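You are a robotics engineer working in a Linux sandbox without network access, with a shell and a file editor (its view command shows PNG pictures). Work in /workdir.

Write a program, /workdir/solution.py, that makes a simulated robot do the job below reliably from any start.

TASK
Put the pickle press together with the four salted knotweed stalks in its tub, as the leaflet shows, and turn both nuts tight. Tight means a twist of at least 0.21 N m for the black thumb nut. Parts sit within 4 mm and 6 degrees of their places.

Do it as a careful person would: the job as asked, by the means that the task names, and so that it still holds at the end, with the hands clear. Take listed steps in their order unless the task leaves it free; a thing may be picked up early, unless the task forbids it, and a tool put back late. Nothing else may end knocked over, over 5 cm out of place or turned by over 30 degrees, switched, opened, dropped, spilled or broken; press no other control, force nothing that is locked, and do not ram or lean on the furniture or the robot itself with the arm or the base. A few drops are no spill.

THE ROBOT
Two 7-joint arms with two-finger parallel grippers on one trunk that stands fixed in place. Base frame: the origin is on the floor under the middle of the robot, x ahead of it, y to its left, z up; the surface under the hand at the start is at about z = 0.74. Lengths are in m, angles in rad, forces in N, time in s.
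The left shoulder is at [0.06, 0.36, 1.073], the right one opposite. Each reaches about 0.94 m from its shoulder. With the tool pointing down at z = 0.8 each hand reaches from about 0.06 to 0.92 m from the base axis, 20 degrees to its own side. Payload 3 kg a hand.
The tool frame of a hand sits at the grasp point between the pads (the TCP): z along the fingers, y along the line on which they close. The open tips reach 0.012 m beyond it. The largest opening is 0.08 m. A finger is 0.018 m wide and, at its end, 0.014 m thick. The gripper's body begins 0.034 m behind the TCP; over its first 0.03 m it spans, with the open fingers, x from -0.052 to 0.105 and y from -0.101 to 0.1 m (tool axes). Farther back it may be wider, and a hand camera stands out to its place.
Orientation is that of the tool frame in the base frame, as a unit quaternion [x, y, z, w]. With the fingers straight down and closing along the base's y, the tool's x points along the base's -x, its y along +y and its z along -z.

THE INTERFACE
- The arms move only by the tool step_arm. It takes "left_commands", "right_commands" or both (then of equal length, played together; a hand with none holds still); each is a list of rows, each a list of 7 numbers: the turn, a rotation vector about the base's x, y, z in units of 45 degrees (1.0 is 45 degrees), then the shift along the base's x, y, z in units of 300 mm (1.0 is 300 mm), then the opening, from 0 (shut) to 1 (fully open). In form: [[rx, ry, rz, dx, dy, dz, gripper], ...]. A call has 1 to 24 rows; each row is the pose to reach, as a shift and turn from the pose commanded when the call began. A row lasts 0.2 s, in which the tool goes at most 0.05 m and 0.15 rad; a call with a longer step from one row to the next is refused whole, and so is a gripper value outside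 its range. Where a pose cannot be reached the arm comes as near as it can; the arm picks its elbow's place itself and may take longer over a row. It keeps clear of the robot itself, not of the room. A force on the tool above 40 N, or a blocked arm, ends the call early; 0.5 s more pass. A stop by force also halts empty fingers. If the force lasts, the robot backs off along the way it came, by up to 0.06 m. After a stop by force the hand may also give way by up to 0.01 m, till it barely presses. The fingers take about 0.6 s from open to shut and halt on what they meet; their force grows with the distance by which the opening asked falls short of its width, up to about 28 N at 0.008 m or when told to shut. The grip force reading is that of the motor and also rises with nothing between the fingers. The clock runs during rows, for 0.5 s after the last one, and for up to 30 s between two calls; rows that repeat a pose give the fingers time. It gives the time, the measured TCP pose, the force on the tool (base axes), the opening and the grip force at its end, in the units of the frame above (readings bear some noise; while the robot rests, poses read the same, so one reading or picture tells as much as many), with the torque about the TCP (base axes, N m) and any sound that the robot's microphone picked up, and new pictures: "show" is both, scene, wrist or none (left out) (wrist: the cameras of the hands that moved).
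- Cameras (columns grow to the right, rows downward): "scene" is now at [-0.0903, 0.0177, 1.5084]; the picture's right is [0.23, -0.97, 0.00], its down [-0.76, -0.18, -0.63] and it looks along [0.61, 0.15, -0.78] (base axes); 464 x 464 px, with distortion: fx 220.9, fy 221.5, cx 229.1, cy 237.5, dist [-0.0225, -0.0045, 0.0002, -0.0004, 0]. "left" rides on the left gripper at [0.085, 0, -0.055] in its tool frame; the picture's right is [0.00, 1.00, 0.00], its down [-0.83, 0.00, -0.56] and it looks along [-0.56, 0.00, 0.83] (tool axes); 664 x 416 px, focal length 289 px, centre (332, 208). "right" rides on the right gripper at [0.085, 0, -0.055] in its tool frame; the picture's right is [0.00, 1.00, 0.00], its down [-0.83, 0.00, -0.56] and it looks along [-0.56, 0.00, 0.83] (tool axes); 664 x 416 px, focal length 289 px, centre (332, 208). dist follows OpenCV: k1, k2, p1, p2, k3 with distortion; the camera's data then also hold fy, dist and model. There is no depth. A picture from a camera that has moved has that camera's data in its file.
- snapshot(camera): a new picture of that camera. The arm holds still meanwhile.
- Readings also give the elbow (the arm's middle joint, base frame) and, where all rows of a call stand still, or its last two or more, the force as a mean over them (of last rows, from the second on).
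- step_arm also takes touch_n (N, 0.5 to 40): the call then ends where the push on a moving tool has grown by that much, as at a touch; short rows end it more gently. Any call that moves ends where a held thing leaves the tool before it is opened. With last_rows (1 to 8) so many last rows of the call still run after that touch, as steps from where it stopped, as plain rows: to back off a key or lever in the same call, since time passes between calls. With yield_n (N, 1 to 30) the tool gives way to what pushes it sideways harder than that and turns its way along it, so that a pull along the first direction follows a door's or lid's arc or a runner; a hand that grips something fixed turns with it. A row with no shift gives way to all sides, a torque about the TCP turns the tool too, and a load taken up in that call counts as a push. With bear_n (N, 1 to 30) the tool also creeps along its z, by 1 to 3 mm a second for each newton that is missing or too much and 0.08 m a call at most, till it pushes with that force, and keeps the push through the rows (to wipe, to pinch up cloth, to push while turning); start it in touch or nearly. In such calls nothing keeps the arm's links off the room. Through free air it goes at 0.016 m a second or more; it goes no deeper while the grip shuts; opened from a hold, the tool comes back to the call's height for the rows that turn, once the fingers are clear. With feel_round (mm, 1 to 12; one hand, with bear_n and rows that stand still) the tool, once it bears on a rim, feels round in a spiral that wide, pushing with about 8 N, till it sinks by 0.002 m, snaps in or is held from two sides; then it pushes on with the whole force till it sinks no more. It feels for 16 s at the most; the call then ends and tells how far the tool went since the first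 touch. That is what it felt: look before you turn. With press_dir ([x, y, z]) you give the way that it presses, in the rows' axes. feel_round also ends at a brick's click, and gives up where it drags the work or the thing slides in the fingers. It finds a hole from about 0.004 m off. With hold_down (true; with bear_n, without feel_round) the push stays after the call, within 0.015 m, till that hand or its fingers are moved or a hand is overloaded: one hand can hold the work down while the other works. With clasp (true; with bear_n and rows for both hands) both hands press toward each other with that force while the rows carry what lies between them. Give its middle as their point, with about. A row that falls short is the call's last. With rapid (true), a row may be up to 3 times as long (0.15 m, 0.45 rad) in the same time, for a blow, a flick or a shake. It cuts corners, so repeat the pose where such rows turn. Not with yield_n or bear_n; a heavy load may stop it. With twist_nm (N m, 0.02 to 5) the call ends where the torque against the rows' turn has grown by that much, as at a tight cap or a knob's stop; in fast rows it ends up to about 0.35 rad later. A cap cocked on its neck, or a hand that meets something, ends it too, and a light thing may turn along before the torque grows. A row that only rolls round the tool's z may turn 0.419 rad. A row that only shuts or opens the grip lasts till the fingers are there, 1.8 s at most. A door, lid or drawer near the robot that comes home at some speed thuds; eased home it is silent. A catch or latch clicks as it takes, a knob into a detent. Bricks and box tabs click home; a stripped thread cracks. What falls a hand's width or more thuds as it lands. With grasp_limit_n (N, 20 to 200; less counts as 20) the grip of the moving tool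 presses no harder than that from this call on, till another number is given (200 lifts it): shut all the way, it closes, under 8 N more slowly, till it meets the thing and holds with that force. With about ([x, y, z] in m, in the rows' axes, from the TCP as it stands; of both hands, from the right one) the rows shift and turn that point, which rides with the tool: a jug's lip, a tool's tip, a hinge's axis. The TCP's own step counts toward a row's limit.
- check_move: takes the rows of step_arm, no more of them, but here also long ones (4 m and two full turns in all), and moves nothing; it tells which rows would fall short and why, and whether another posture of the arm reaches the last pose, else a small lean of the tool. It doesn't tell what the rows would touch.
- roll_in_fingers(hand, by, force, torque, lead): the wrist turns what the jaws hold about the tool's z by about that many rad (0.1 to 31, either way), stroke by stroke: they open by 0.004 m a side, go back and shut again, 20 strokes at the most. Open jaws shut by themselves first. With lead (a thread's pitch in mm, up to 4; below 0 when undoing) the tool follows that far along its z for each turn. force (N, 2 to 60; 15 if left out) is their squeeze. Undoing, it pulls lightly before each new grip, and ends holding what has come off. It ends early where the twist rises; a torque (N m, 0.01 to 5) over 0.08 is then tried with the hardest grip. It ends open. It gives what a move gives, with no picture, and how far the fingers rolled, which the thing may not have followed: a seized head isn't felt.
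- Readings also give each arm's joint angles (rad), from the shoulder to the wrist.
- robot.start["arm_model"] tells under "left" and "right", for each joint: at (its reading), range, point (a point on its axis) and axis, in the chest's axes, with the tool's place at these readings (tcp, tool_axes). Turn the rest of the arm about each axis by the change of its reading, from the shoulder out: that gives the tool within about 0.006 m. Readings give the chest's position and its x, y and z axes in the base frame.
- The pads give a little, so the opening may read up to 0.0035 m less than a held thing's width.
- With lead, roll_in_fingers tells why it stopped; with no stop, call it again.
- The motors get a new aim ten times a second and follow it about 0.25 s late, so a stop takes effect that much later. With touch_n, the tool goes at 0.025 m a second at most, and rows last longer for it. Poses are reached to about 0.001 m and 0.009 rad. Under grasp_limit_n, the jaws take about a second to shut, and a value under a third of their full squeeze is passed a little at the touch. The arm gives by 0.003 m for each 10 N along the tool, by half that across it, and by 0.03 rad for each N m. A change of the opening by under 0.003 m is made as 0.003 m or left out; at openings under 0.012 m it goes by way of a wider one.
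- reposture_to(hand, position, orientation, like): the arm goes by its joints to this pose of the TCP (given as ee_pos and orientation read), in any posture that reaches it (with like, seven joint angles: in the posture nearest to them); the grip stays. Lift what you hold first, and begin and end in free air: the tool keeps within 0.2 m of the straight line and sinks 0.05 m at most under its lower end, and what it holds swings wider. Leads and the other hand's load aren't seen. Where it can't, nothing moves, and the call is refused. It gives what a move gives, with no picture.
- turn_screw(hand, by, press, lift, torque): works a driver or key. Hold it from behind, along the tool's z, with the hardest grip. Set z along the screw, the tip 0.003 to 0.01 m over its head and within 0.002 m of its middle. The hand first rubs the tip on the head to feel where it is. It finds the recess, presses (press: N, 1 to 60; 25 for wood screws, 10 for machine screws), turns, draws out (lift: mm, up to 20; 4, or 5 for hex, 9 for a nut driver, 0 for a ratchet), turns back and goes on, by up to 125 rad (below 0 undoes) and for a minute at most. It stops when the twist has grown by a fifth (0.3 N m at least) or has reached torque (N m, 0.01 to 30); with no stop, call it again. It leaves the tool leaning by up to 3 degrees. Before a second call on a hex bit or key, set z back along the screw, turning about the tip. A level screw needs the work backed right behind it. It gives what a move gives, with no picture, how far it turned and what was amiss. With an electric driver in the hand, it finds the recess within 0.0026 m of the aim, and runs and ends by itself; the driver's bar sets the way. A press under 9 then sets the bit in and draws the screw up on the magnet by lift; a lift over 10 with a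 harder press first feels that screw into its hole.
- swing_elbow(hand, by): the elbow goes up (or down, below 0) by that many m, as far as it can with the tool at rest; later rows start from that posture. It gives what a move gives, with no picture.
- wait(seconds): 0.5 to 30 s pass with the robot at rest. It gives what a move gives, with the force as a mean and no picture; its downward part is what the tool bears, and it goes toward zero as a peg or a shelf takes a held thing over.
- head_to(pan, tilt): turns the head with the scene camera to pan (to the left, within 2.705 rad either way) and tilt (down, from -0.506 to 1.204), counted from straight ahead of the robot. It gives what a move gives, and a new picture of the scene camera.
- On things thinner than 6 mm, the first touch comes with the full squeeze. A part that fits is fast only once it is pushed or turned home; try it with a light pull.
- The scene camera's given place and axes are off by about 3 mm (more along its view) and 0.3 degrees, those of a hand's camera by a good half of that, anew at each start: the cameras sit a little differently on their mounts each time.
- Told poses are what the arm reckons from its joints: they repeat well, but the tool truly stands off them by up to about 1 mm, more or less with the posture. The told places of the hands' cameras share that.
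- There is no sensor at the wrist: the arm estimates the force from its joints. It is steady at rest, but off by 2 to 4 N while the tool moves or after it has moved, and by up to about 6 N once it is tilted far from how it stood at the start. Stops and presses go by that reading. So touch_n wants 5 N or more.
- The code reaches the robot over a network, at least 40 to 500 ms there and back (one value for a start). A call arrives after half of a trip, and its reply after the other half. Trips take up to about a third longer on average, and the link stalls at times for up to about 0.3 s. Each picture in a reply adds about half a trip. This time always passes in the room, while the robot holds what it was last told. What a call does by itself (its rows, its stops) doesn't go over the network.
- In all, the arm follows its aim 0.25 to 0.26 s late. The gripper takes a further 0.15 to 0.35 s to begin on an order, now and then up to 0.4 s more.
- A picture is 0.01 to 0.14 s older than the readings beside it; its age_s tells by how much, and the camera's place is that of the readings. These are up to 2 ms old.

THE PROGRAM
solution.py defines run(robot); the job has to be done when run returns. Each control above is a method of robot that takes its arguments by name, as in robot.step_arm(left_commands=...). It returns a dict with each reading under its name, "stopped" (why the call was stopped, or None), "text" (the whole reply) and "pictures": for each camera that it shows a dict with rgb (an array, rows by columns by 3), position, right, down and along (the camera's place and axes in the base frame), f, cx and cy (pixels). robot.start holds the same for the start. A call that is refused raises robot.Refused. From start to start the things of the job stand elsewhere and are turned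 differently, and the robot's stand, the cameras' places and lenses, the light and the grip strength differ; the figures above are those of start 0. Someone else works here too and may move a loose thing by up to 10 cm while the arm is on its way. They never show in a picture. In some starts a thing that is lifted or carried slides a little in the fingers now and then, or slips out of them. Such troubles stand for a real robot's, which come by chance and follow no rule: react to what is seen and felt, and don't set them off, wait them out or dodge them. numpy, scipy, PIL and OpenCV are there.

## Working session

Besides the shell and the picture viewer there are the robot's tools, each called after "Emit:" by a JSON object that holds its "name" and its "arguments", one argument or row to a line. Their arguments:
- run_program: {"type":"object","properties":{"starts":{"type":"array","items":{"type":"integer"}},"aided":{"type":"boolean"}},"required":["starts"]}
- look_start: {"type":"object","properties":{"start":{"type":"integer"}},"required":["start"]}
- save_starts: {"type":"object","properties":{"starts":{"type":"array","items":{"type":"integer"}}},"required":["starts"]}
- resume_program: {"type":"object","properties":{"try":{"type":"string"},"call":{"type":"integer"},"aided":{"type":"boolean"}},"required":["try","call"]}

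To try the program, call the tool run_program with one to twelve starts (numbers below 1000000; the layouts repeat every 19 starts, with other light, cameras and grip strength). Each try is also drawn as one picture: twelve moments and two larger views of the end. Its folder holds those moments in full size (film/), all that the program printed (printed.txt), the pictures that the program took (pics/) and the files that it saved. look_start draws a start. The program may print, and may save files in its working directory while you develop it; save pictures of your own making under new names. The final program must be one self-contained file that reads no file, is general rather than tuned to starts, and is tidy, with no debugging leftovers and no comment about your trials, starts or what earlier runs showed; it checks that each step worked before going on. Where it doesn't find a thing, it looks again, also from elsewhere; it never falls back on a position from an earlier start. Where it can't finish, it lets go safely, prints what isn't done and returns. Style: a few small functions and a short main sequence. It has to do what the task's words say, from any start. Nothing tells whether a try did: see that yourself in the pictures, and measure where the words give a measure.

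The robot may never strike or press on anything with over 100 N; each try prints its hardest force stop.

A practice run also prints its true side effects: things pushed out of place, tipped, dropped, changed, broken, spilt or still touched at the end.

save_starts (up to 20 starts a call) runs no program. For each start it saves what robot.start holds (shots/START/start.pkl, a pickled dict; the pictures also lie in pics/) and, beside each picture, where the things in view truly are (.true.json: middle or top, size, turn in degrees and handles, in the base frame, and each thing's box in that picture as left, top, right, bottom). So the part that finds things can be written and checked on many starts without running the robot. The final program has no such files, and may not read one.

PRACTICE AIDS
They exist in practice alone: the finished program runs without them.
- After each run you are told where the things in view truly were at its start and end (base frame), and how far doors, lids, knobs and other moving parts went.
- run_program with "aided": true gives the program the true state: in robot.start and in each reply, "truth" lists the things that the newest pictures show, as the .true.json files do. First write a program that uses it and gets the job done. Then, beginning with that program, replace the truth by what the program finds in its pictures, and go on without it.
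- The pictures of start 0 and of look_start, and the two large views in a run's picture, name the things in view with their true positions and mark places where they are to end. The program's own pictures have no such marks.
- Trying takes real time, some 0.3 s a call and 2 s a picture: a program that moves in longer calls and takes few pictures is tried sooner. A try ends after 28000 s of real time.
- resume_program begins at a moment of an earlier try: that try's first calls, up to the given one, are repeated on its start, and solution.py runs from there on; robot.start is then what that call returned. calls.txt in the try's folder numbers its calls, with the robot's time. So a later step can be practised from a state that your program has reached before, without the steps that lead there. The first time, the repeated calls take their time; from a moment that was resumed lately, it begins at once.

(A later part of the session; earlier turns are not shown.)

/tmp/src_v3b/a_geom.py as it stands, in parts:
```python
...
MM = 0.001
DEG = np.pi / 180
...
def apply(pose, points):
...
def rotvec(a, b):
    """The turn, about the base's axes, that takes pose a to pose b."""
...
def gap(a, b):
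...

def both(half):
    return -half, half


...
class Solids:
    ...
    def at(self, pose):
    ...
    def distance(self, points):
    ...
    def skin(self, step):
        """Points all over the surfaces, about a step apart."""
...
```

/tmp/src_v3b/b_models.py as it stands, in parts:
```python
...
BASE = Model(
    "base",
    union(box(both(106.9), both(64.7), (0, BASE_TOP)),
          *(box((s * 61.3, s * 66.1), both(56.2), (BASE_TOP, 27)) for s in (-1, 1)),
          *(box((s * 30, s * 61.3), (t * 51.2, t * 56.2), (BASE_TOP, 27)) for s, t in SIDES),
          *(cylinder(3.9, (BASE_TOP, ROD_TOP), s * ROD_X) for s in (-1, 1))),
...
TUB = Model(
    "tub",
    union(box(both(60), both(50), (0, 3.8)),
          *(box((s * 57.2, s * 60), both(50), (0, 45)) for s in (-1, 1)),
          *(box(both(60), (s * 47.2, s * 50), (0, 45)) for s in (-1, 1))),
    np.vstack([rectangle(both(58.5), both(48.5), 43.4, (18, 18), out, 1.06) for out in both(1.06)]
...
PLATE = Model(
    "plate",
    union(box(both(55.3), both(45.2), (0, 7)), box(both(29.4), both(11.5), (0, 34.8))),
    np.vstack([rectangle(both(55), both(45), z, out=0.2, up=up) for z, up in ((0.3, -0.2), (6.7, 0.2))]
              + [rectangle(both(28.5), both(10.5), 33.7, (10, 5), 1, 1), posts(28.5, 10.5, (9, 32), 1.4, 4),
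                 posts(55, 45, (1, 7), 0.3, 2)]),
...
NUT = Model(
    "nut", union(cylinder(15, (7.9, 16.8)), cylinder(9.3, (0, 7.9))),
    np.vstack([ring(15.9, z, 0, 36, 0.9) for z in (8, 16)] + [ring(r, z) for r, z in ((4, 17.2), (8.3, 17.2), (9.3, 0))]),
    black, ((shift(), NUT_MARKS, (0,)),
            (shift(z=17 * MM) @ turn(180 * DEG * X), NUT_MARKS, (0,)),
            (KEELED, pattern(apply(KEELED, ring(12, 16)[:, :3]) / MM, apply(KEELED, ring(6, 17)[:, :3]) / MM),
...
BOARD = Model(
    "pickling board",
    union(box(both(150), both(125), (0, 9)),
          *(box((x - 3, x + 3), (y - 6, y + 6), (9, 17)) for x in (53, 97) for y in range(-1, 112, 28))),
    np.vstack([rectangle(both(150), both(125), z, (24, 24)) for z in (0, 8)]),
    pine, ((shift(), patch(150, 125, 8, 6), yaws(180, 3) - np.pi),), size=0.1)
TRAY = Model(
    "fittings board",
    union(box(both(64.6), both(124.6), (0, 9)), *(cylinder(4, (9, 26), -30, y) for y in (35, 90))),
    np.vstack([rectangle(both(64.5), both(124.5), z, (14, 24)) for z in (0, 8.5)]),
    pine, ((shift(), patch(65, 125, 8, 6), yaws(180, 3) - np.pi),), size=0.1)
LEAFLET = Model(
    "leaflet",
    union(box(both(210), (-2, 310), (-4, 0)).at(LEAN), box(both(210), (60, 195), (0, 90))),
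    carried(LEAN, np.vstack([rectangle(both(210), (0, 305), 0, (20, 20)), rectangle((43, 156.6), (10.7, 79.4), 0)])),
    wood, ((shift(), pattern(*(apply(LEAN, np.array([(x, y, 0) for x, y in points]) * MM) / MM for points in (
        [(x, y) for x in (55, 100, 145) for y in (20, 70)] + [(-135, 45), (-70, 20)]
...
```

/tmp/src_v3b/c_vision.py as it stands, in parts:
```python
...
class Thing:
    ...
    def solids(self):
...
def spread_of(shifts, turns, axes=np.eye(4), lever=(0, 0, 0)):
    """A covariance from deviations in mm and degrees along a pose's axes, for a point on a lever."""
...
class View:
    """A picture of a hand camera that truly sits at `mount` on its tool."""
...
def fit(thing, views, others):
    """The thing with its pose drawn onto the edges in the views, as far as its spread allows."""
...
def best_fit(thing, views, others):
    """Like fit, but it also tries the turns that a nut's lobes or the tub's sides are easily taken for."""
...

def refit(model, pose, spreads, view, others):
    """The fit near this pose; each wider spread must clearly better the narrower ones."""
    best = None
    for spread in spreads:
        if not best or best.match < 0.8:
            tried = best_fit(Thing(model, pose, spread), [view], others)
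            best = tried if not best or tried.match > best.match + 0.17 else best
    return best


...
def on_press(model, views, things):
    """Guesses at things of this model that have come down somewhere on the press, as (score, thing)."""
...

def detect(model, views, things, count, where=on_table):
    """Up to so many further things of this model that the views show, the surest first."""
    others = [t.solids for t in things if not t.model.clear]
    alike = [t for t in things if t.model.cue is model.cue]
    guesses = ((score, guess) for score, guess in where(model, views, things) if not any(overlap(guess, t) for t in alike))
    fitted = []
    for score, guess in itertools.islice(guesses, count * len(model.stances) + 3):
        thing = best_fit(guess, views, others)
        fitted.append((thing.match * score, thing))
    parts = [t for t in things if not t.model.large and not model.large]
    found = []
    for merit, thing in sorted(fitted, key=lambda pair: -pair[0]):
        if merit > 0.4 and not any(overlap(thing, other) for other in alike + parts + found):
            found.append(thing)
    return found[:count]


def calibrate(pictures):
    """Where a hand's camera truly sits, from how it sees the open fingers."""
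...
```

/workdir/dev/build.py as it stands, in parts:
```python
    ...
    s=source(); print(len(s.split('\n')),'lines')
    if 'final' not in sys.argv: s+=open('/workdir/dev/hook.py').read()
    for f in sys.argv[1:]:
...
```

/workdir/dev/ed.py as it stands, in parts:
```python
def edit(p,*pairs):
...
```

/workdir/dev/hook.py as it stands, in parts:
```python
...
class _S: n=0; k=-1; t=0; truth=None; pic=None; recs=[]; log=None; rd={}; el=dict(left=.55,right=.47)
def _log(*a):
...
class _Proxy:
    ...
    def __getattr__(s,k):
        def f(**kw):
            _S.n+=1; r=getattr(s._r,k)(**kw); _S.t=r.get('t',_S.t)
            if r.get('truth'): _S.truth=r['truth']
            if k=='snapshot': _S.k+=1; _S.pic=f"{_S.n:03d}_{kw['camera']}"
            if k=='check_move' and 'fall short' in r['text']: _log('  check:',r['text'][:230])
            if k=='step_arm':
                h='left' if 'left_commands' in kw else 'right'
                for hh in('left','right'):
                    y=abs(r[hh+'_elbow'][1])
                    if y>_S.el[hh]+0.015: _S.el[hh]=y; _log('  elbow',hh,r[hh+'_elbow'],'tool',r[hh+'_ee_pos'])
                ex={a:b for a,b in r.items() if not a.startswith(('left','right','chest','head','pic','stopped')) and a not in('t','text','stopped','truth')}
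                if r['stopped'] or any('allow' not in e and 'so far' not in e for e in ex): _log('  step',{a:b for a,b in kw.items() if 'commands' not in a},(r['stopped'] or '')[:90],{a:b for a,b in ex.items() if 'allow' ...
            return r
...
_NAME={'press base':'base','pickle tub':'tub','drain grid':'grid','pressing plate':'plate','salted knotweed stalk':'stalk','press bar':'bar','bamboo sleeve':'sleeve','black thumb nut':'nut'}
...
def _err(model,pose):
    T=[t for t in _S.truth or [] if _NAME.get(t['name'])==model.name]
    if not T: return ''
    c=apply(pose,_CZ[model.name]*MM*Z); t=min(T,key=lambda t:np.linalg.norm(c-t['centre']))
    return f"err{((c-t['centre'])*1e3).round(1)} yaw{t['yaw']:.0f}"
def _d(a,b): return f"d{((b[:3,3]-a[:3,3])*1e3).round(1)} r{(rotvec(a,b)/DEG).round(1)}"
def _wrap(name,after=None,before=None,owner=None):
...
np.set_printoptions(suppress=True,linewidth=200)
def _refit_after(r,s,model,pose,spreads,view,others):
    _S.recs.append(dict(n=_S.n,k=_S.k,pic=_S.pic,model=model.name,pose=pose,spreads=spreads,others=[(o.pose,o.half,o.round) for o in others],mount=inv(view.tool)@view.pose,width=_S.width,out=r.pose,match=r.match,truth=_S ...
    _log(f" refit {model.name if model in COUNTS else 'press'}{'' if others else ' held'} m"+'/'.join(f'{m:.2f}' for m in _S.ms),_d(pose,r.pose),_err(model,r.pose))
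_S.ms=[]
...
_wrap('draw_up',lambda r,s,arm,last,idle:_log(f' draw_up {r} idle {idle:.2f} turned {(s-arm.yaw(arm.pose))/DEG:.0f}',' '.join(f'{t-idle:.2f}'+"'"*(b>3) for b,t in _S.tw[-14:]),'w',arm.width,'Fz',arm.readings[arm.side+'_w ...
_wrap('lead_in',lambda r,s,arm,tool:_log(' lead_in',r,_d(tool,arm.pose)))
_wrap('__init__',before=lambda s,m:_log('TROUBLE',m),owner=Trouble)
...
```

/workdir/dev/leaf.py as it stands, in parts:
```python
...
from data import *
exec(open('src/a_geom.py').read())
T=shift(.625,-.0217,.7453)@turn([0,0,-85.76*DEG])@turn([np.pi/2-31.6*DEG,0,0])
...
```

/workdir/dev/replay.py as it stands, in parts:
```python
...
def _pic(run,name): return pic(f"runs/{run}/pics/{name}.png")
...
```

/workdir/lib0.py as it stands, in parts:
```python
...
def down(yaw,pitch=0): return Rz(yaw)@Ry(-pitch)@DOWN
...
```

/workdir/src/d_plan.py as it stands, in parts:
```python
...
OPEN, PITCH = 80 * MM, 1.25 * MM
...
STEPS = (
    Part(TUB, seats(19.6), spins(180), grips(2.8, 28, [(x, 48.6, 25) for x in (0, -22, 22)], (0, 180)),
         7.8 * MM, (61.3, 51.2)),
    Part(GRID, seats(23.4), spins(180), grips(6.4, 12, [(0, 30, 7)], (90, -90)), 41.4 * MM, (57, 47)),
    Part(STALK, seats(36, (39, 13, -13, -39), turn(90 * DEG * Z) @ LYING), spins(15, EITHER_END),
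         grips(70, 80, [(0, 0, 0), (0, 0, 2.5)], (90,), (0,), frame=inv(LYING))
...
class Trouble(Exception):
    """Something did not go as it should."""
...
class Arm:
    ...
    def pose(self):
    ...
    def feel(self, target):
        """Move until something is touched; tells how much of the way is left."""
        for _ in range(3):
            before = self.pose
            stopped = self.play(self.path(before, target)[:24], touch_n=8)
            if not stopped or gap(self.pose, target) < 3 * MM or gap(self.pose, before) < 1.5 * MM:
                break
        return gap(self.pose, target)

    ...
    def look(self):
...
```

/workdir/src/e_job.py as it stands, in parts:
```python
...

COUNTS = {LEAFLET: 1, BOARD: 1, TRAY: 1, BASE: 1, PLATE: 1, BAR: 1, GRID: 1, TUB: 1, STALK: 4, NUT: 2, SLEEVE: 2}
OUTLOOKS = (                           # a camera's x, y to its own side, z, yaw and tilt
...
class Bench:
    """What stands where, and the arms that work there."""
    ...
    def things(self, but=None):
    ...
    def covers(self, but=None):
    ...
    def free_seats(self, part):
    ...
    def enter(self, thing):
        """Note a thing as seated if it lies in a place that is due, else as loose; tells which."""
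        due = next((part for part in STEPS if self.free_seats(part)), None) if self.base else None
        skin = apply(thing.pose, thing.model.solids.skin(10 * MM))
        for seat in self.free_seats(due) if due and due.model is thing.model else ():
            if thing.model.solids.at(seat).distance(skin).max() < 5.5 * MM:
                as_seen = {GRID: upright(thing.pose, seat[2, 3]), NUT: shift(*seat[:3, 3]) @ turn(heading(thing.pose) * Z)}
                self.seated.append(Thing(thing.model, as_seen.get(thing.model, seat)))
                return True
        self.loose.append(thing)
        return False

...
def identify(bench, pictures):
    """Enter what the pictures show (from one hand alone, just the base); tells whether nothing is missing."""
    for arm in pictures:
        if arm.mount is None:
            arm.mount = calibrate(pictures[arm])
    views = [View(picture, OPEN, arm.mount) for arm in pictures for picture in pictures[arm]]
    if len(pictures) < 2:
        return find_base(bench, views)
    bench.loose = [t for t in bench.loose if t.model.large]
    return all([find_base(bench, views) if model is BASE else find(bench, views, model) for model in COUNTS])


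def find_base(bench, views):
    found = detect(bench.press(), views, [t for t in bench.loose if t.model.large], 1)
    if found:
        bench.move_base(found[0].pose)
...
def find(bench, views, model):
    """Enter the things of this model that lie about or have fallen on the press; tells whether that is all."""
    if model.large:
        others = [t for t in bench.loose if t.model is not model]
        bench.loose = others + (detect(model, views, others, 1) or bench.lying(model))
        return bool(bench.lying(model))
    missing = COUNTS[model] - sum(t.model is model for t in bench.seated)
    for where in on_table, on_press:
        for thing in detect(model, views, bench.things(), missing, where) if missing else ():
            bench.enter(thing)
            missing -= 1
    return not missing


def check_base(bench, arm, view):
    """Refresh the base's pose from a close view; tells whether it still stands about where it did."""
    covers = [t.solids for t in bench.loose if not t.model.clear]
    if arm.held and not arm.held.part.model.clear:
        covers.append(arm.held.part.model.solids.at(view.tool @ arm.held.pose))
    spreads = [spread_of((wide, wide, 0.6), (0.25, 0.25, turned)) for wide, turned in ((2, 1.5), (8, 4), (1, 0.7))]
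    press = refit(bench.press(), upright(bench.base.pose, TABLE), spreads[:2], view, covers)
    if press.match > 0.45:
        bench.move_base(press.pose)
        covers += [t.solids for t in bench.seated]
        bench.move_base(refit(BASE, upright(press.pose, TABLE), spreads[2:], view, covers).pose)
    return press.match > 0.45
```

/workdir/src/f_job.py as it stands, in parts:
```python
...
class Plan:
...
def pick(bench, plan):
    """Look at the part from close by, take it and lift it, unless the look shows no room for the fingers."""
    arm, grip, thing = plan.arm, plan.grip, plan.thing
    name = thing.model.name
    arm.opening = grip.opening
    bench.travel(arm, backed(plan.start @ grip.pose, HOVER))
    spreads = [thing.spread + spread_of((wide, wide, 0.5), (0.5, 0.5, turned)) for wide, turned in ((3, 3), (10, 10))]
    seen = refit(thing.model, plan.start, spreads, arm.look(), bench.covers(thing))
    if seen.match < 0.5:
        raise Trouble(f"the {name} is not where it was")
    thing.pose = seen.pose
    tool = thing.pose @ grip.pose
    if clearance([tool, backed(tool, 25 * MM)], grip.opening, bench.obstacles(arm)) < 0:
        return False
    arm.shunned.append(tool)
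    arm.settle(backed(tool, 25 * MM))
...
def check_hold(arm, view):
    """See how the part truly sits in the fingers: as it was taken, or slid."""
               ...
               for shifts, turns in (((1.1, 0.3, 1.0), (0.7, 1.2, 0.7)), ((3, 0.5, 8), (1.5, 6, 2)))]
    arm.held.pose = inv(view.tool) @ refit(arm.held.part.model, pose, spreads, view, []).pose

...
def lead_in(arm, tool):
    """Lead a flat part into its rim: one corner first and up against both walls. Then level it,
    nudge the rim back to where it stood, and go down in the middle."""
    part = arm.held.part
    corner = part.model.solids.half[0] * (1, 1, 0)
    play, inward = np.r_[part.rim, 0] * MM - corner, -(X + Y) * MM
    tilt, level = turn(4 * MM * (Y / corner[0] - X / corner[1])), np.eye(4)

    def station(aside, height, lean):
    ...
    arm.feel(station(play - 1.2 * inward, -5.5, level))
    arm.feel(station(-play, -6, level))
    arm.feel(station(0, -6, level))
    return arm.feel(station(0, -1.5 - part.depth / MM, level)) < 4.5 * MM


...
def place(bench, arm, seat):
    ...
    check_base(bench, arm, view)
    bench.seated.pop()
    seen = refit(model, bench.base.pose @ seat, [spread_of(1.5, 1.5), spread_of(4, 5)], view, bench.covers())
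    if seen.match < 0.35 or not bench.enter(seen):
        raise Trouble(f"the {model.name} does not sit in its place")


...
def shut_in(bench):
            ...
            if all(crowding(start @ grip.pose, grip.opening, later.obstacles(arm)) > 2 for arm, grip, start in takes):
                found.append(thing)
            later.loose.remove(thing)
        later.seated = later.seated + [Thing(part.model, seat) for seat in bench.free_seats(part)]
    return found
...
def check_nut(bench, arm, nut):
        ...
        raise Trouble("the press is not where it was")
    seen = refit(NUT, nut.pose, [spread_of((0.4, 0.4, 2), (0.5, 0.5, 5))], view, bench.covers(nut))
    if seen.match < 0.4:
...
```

View /workdir/v/s0.png

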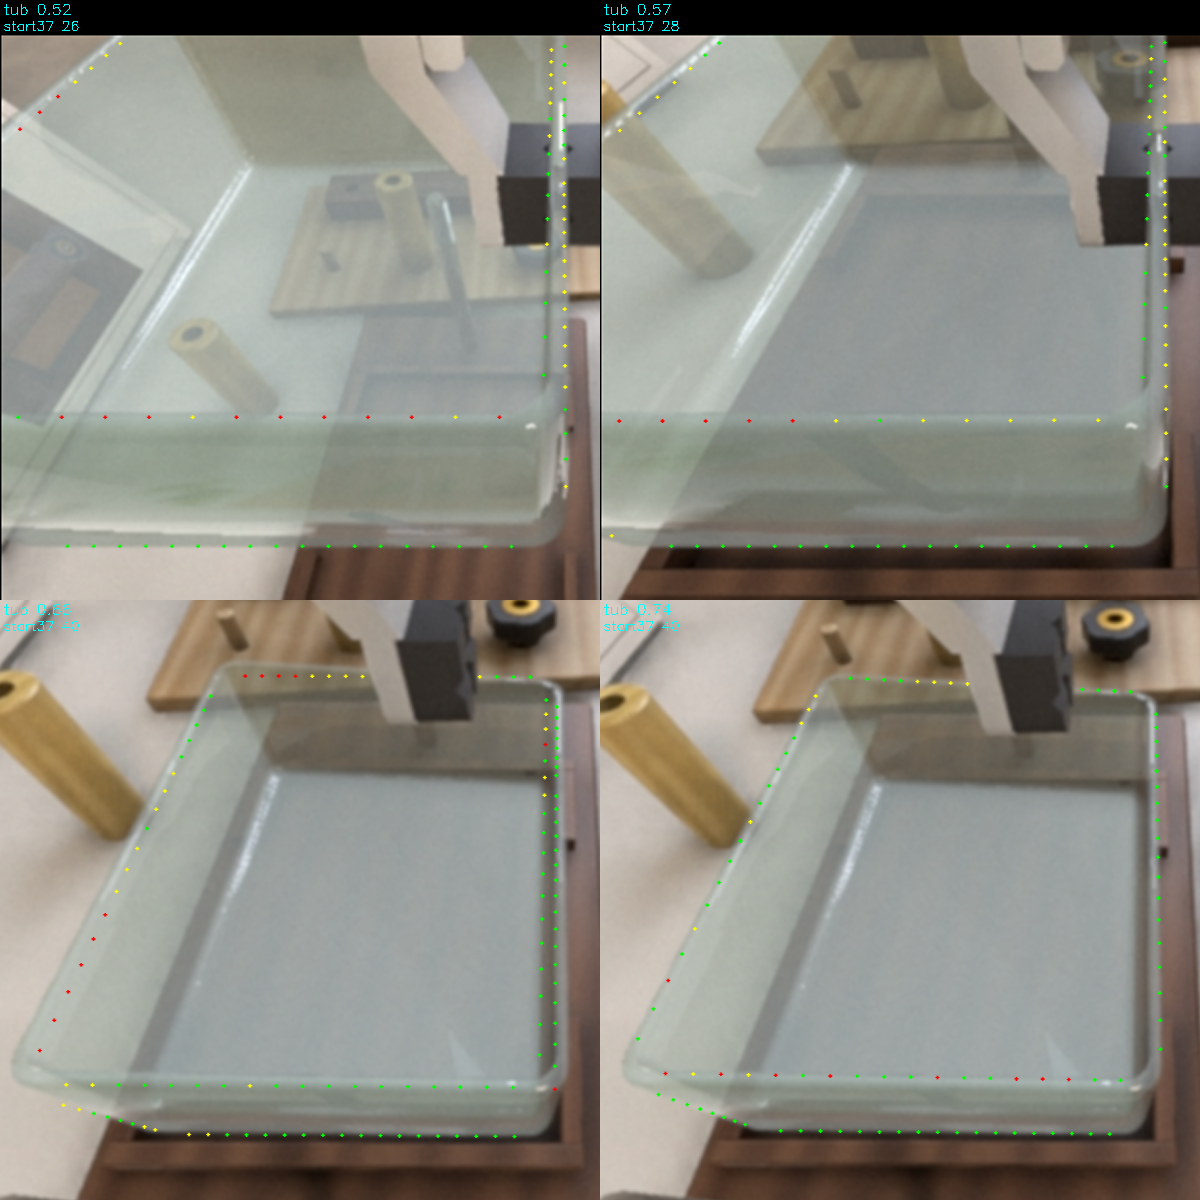

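```bash
cd /workdir && cat dev/data.py | head -30; cat > dev/surv.py <<'E'
# replay a survey from recorded pictures: sv(run, call) -> bench, views
exec(open('dev/replay.py').read())
np.set_printoptions(suppress=True,linewidth=200)
def snaps(run):
    L=[l.split() for l in open(f'runs/{run}/calls.txt')]; sn=[int(l[0]) for l in L if l[-1]=='snapshot']
    fs=[f.split('/')[-1][:-4] for f in sorted(glob.glob(f'runs/{run}/pics/*.png'),key=lambda f:int(f.split('/')[-1].split('_')[0])) if '/000_' not in f]
    return list(zip(sn,fs))
def sv(run,call,n=4):
    S=snaps(run); first=[f for c,f in S[:4]]; now=[f for c,f in S if c<=call][-n:]
    mounts={s:calibrate([_pic(run,f) for f in first if s in f]) for s in('left','right')}
    return [View(_pic(run,f),OPEN,mounts[f.split('_')[1]]) for f in now]
class FakeRobot: start={'chest position':[0,0,1.073],'left_ee_pos':[.41,.6,1.05],'right_ee_pos':[.41,-.42,1.05],'left_orientation':[0,1,0,0],'right_orientation':[0,1,0,0]}
def bench_of(views):
    b=Bench(FakeRobot)
    for m in (LEAFLET,BOARD,TRAY): find(b,views,m)
    find_base(b,views); return b
E
cat > /tmp/a.py <<'E'
exec(open('dev/surv.py').read())
for run,call in (('024_start37',57),('024_start38',64),('024_start29',84)):
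    V=sv(run,call); b=bench_of(V); seat=b.free_seats(STEPS[0])[0]
    for sp in (spread_of(1.5,1.5),spread_of(4,5),spread_of(3,3)):
        t=fit(Thing(TUB,seat,sp),V,b.covers()); print(run,round(t.match,2),((t.pose-seat)[:3,3]*1e3).round(1),(rotvec(seat,t.pose)/DEG).round(1),'out %.1f'%(TUB.solids.at(seat).distance(apply(t.pose,TUB.solids.skin(.01))).max()*1e3))
    for where in on_table,on_press:
        for t in detect(TUB,V,b.things(),1,where): print('  ',where.__name__,round(t.match,2),((t.pose-seat)[:3,3]*1e3).round(1),(rotvec(seat,t.pose)/DEG).round(1))
    print('  ',[round(s,2) for s,_ in itertools.islice(on_press(TUB,V,b.things()),5)])
E
python3 /tmp/a.py
```

```text
import json,glob,cv2,numpy as np
NAME={'press base':'base','pickle tub':'tub','drain grid':'grid','pressing plate':'plate','salted knotweed stalk':'stalk','press bar':'bar','bamboo sleeve':'sleeve','black thumb nut':'nut','pickle press leaflet':'leaflet','pickling board':'board','fittings board':'tray'}
def pic(f):
    j=json.load(open(f[:-4]+'.json')); j['rgb']=cv2.imread(f)[:,:,::-1].copy(); return j
def rundir(i): return f'/workdir/runs/{"007" if i<12 else "008"}_start{i}'
def truth(i): return [dict(t,kind=NAME[t['name']]) for t in json.load(open(f'/workdir/shots/{i}/pics/000_scene.true.json'))['things']]
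024_start37 0.86 [1.  0.1 2.1] [ 0.6 -4.1 -0.1] out 6.4
024_start37 0.9 [ 1.4 -0.2  3. ] [ 0.4 -4.7 -0.2] out 7.6
024_start37 0.9 [ 1.4 -0.   2.8] [ 0.5 -4.6 -0.2] out 7.4
   on_table 0.67 [ 0.4  0.7 -0.4] [ 0.3 -0.1  0.6]
   on_press 0.89 [ 1.4 -0.3  3.2] [ 0.3 -4.7 -0.2]
   [np.float32(0.96), np.float32(0.94), np.float32(0.93), np.float32(0.92), np.float32(0.92)]
024_start38 0.83 [-0.4 -0.5 -0.3] [-0.2 -0.6 -0.4] out 1.2
024_start38 0.85 [-0.5 -0.6 -0.3] [-0.2 -0.6 -0.5] out 1.3
024_start38 0.85 [-0.5 -0.6 -0.3] [-0.2 -0.6 -0.5] out 1.3
   on_table 0.84 [-0.5 -0.6 -0.4] [-0.1 -0.5 -0.4]
   on_press 0.51 [ -2.2 -33.9  44.4] [17.5  1.1  1.2]
   [np.float32(0.97), np.float32(0.97), np.float32(0.96), np.float32(0.95), np.float32(0.95)]
024_start29 0.84 [-1.3 -0.5 -0. ] [0.  1.6 0.1] out 1.9
024_start29 0.84 [-1.6 -0.5  0. ] [0.1 1.7 0.1] out 2.1
024_start29 0.85 [-1.5 -0.5 -0. ] [0.1 1.7 0.1] out 2.1
   on_table 0.9 [-0.8 -0.9 -0.4] [ 0.  -0.  -0.1]
   on_press 0.69 [-0.3 -5.1 11. ] [ 7.9  4.7 -0.1]
   [np.float32(0.95), np.float32(0.94), np.float32(0.94), np.float32(0.93), np.float32(0.93)]
```

```bash
cd /workdir && grep -n "refit(" src/*.py && python3 - <<'E'
exec(open('dev/ed.py').read())
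edit('c_vision.py',
('''def refit(model, pose, spreads, view, others):
    """The fit near this pose; each wider spread must clearly better the narrower ones."""''',
'''def refit(model, pose, spreads, views, others, margin=0.17):
    """The fit near this pose; each wider spread must better the narrower ones by the margin."""'''),
("best_fit(Thing(model, pose, spread), [view], others)","best_fit(Thing(model, pose, spread), views, others)"),
("tried.match > best.match + 0.17","tried.match > best.match + margin"),
("""            found.append(thing)
    return found[:count]
""","""            found.append(thing)
    return [propped(thing, views, others) for thing in found[:count]]
"""),
('''def detect(model, views''','''def propped(thing, views, others):
    """The thing as found, unless it fits clearly better when tilted, as if propped on something."""
    if thing.match < 0.8 and not thing.model.large:
        tilted = fit(replace(thing, spread=spread_of(3, (7, 7, 3))), views, others)
        return tilted if tilted.match > thing.match + 0.15 else thing
    return thing


def detect(model, views'''))
edit('e_job.py',("distance(skin).max() < 5.5 * MM","distance(skin).max() < 4 * MM"),
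("spreads[:2], view, covers)","spreads[:2], [view], covers)"),("spreads[2:], view, covers)","spreads[2:], [view], covers)"),
('''    bench.loose = [t for t in bench.loose if t.model.large]
    return all([find_base(bench, views) if model is BASE else find(bench, views, model) for model in COUNTS])
''','''    bench.loose = [t for t in bench.loose if t.model.large]
    found = [find(bench, views, model) for model in FIXTURES] + [find_base(bench, views)]
    for thing in [t for t in bench.seated if t.model is bench.seated[-1].model is not NUT]:
        bench.seated.remove(thing)
        check_seat(bench, thing, views)
    return all(found + [find(bench, views, model) for model in COUNTS])
'''),
("COUNTS = {LEAFLET: 1, BOARD: 1, TRAY: 1, BASE: 1, PLATE","FIXTURES = LEAFLET, BOARD, TRAY\nCOUNTS = {PLATE"),
("sum(t.model is model for t in bench.seated)\n","sum(t.model is model for t in bench.things())\n"),
('''def check_base(''','''def check_seat(bench, thing, views):
    """Look for a part where it was put, and enter it as it is seen; tells whether it sits."""
    seen = refit(thing.model, thing.pose, [spread_of(1.5, 1.5), spread_of(4, 5)], views, bench.covers(), 0.05)
    return seen.match > 0.35 and bench.enter(seen)


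def check_base('''))
edit('f_job.py',
("spreads, arm.look(), bench.covers(thing))","spreads, [arm.look()], bench.covers(thing))"),
("pose, spreads, view, []).pose","pose, spreads, [view], []).pose"),
("(0.5, 0.5, 5))], view, bench","(0.5, 0.5, 5))], [view], bench"),
("""    bench.seated.pop()
    seen = refit(model, bench.base.pose @ seat, [spread_of(1.5, 1.5), spread_of(4, 5)], view, bench.covers())
    if seen.match < 0.35 or not bench.enter(seen):
        raise Trouble(f"the {model.name} does not sit in its place")
""","""    placed = bench.seated.pop()
    if not check_seat(bench, placed, [view]):
        if model is not NUT:
            bench.seated.append(placed)
        raise Trouble(f"the {model.name} does not seem to sit in its place")
"""),
('''    """Lead a flat part into its rim: one corner first and up against both walls. Then level it,
    nudge the rim back to where it stood, and go down in the middle."""''',
 '''    """Lead a flat part into its rim: one corner first and up against both walls, then level and down.
    As that has pushed the rim aside, the part pushes it back before it is set in the middle."""'''),
("""    arm.feel(station(-play, -6, level))
    arm.feel(station(0, -6, level))
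    return arm.feel(station(0, -1.5 - part.depth / MM, level)) < 4.5 * MM
""","""    arm.feel(station(-1.2 * inward, -6, level))
    if arm.feel(station(-1.2 * inward, floor - 1.5, level)) > 4.5 * MM:
        return False
    floor += (arm.pose - station(0, floor, level))[2, 3] / MM
    for aside, height in ((-play, 1.5), (0, 1.5), (0, -0.5)):
        arm.feel(station(aside, floor + height, level))
    return True
"""),
("""    play, inward = np.r_[part.rim, 0] * MM - corner, -(X + Y) * MM
""","""    play, inward, floor = np.r_[part.rim, 0] * MM - corner, -(X + Y) * MM, -part.depth / MM
"""))
edit('d_plan.py',
("""            if not stopped or gap(self.pose, target) < 3 * MM or gap(self.pose, before) < 1.5 * MM:
""","""            if not stopped or apart(self.pose, target) < 3.5 * MM or apart(self.pose, before) < 1.5 * MM:
"""))
edit('a_geom.py',("""def both(half):""",'''def apart(a, b):
    """How far points within a part's width of two poses may lie from one another."""
    return gap(a, b) + 0.06 * np.linalg.norm(rotvec(a, b))


def both(half):'''))
s=open('dev/hook.py').read()
s=s.replace("def _refit_after(r,s,model,pose,spreads,view,others):\n","def _refit_after(r,s,model,pose,spreads,views,others,*a):\n    view=views[0]\n    if len(views)>1: return _log(f' recheck {model.name} m'+'/'.join(f'{m:.2f}' for m in _S.ms),_d(pose,r.pose),_err(model,r.pose))\n")
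s=s.replace("model.name if model in COUNTS else 'press'","model.name if model in COUNTS or model is BASE else 'press'")
s=s.replace("_wrap('lead_in'","_wrap('propped',lambda r,s,t,*a:r is t or _log(f' propped {t.model.name} {t.match:.2f}->{r.match:.2f}',_d(t.pose,r.pose),_err(t.model,t.pose),_err(t.model,r.pose)))\n_wrap('lead_in'")
s=s.replace("            if r.get('truth'): _S.truth=r['truth']\n","""            if r.get('truth'):
                _S.truth=r['truth']
                if k=='snapshot': _S.old=(_S.old+[r['truth']])[-4:]
""").replace("rd={};","rd={}; old=[]; hook=None;")
s=s.replace("            _S.n+=1; r=getattr(s._r,k)(**kw);","            _S.n+=1; r=_S.hook(s._r,kw) if _S.hook and k=='step_arm' else getattr(s._r,k)(**kw);")
s=s.replace("    T=[t for t in _S.truth or [] if","    T=[t for t in _S.truth or [] if")
open('dev/hook.py','w').write(s)
open('dev/drop.py','w').write('''

# ---- DROP INJECTION
import random as _random
class _D: rows=None; side=None; p=0.4; name=None; last=[]; rng=None; only=None
def _picked(r,s,b,p):
    if r and _D.rng.random()<_D.p and (not _D.only or p.thing.model.name in _D.only): _D.rows,_D.side,_D.name,_D.open=_D.rng.randrange(1,15),p.arm.side,p.thing.model.name,min(1,(p.arm.width+0.008)/0.08)
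_wrap('pick',_picked)
_wrap('check_hold',before=lambda *a:setattr(_D,'rows',None))
def _step(robot,kw):
    key=f'{_D.side}_commands'
    if _D.rows is not None and key in kw:
        rows=kw[key]
        if _D.rows>=len(rows): _D.rows-=len(rows)
        else:
            rows=rows[:_D.rows+3]
            for row in rows[_D.rows:]: row[6]=_D.open
            _D.rows=None; robot.step_arm(**{key:rows}); _S.n+=1
            r=robot.step_arm(**{key:[[0]*7]}); _log('DROP',_D.name,r[_D.side+'_ee_pos']); return r
    return robot.step_arm(**kw)
_S.hook=_step
def _ident(r,s,b,p):
    if _D.name:
        T={tuple(t['centre']):t for L in _S.old for t in L if _NAME.get(t['name'])==_D.name}
        ok=[t for t in b.things() if t.model.name==_D.name]
        _log('  TRUTH',_D.name,[(t['centre'],t['tilt'],t['foot_top_z']) for t in T.values()][:4],'found',[t.pose[:3,3].round(3).tolist() for t in ok if t in b.loose])
        if r: _D.name=None
_wrap('identify',_ident)
def _trouble(s,m):
    _D.last=(_D.last+[m])[-3:]
    if len(_D.last)==3 and len(set(_D.last))==1 and 'slipped' not in m: raise RuntimeError('stuck: '+m)
_wrap('__init__',before=_trouble,owner=Trouble)
tighten_both=lambda bench:None
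ATTEMPTS=30
_run2=run
def run(robot):
    _D.rng=_random.Random(int(abs(sum(robot.start['right_ee_pos']))*1e4)+int(robot.start['pictures']['left']['rgb'].sum()))
    _run2(robot)
''')
E
python3 dev/build.py dev/drop.py; sed -i 's/^MOD=.*/MOD={m.name:m for m in [*COUNTS,*FIXTURES,BASE]}/' dev/replay.py; grep -n COUNTS dev/*.py | cut -c1-160
```

```text
src/c_vision.py:200:def refit(model, pose, spreads, view, others):
src/e_job.py:147:    press = refit(bench.press(), upright(bench.base.pose, TABLE), spreads[:2], view, covers)
src/e_job.py:151:        bench.move_base(refit(BASE, upright(press.pose, TABLE), spreads[2:], view, covers).pose)
src/f_job.py:76:    seen = refit(thing.model, plan.start, spreads, arm.look(), bench.covers(thing))
src/f_job.py:106:    arm.held.pose = inv(view.tool) @ refit(arm.held.part.model, pose, spreads, view, []).pose
src/f_job.py:211:    seen = refit(model, bench.base.pose @ seat, [spread_of(1.5, 1.5), spread_of(4, 5)], view, bench.covers())
src/f_job.py:301:    seen = refit(NUT, nut.pose, [spread_of((0.4, 0.4, 2), (0.5, 0.5, 5))], view, bench.covers(nut))
1581 lines
dev/hook.py:50:    _log(f" refit {model.name if model in COUNTS or model is BASE else 'press'}{'' if others else ' held'} m"+'/'.join(f'{m:.2f}' for m in _S.ms)
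dev/replay.py:4:MOD={m.name:m for m in [*COUNTS,*FIXTURES,BASE]}
dev/t_plan.py:4:MM_={m.name:m for m in COUNTS}
```

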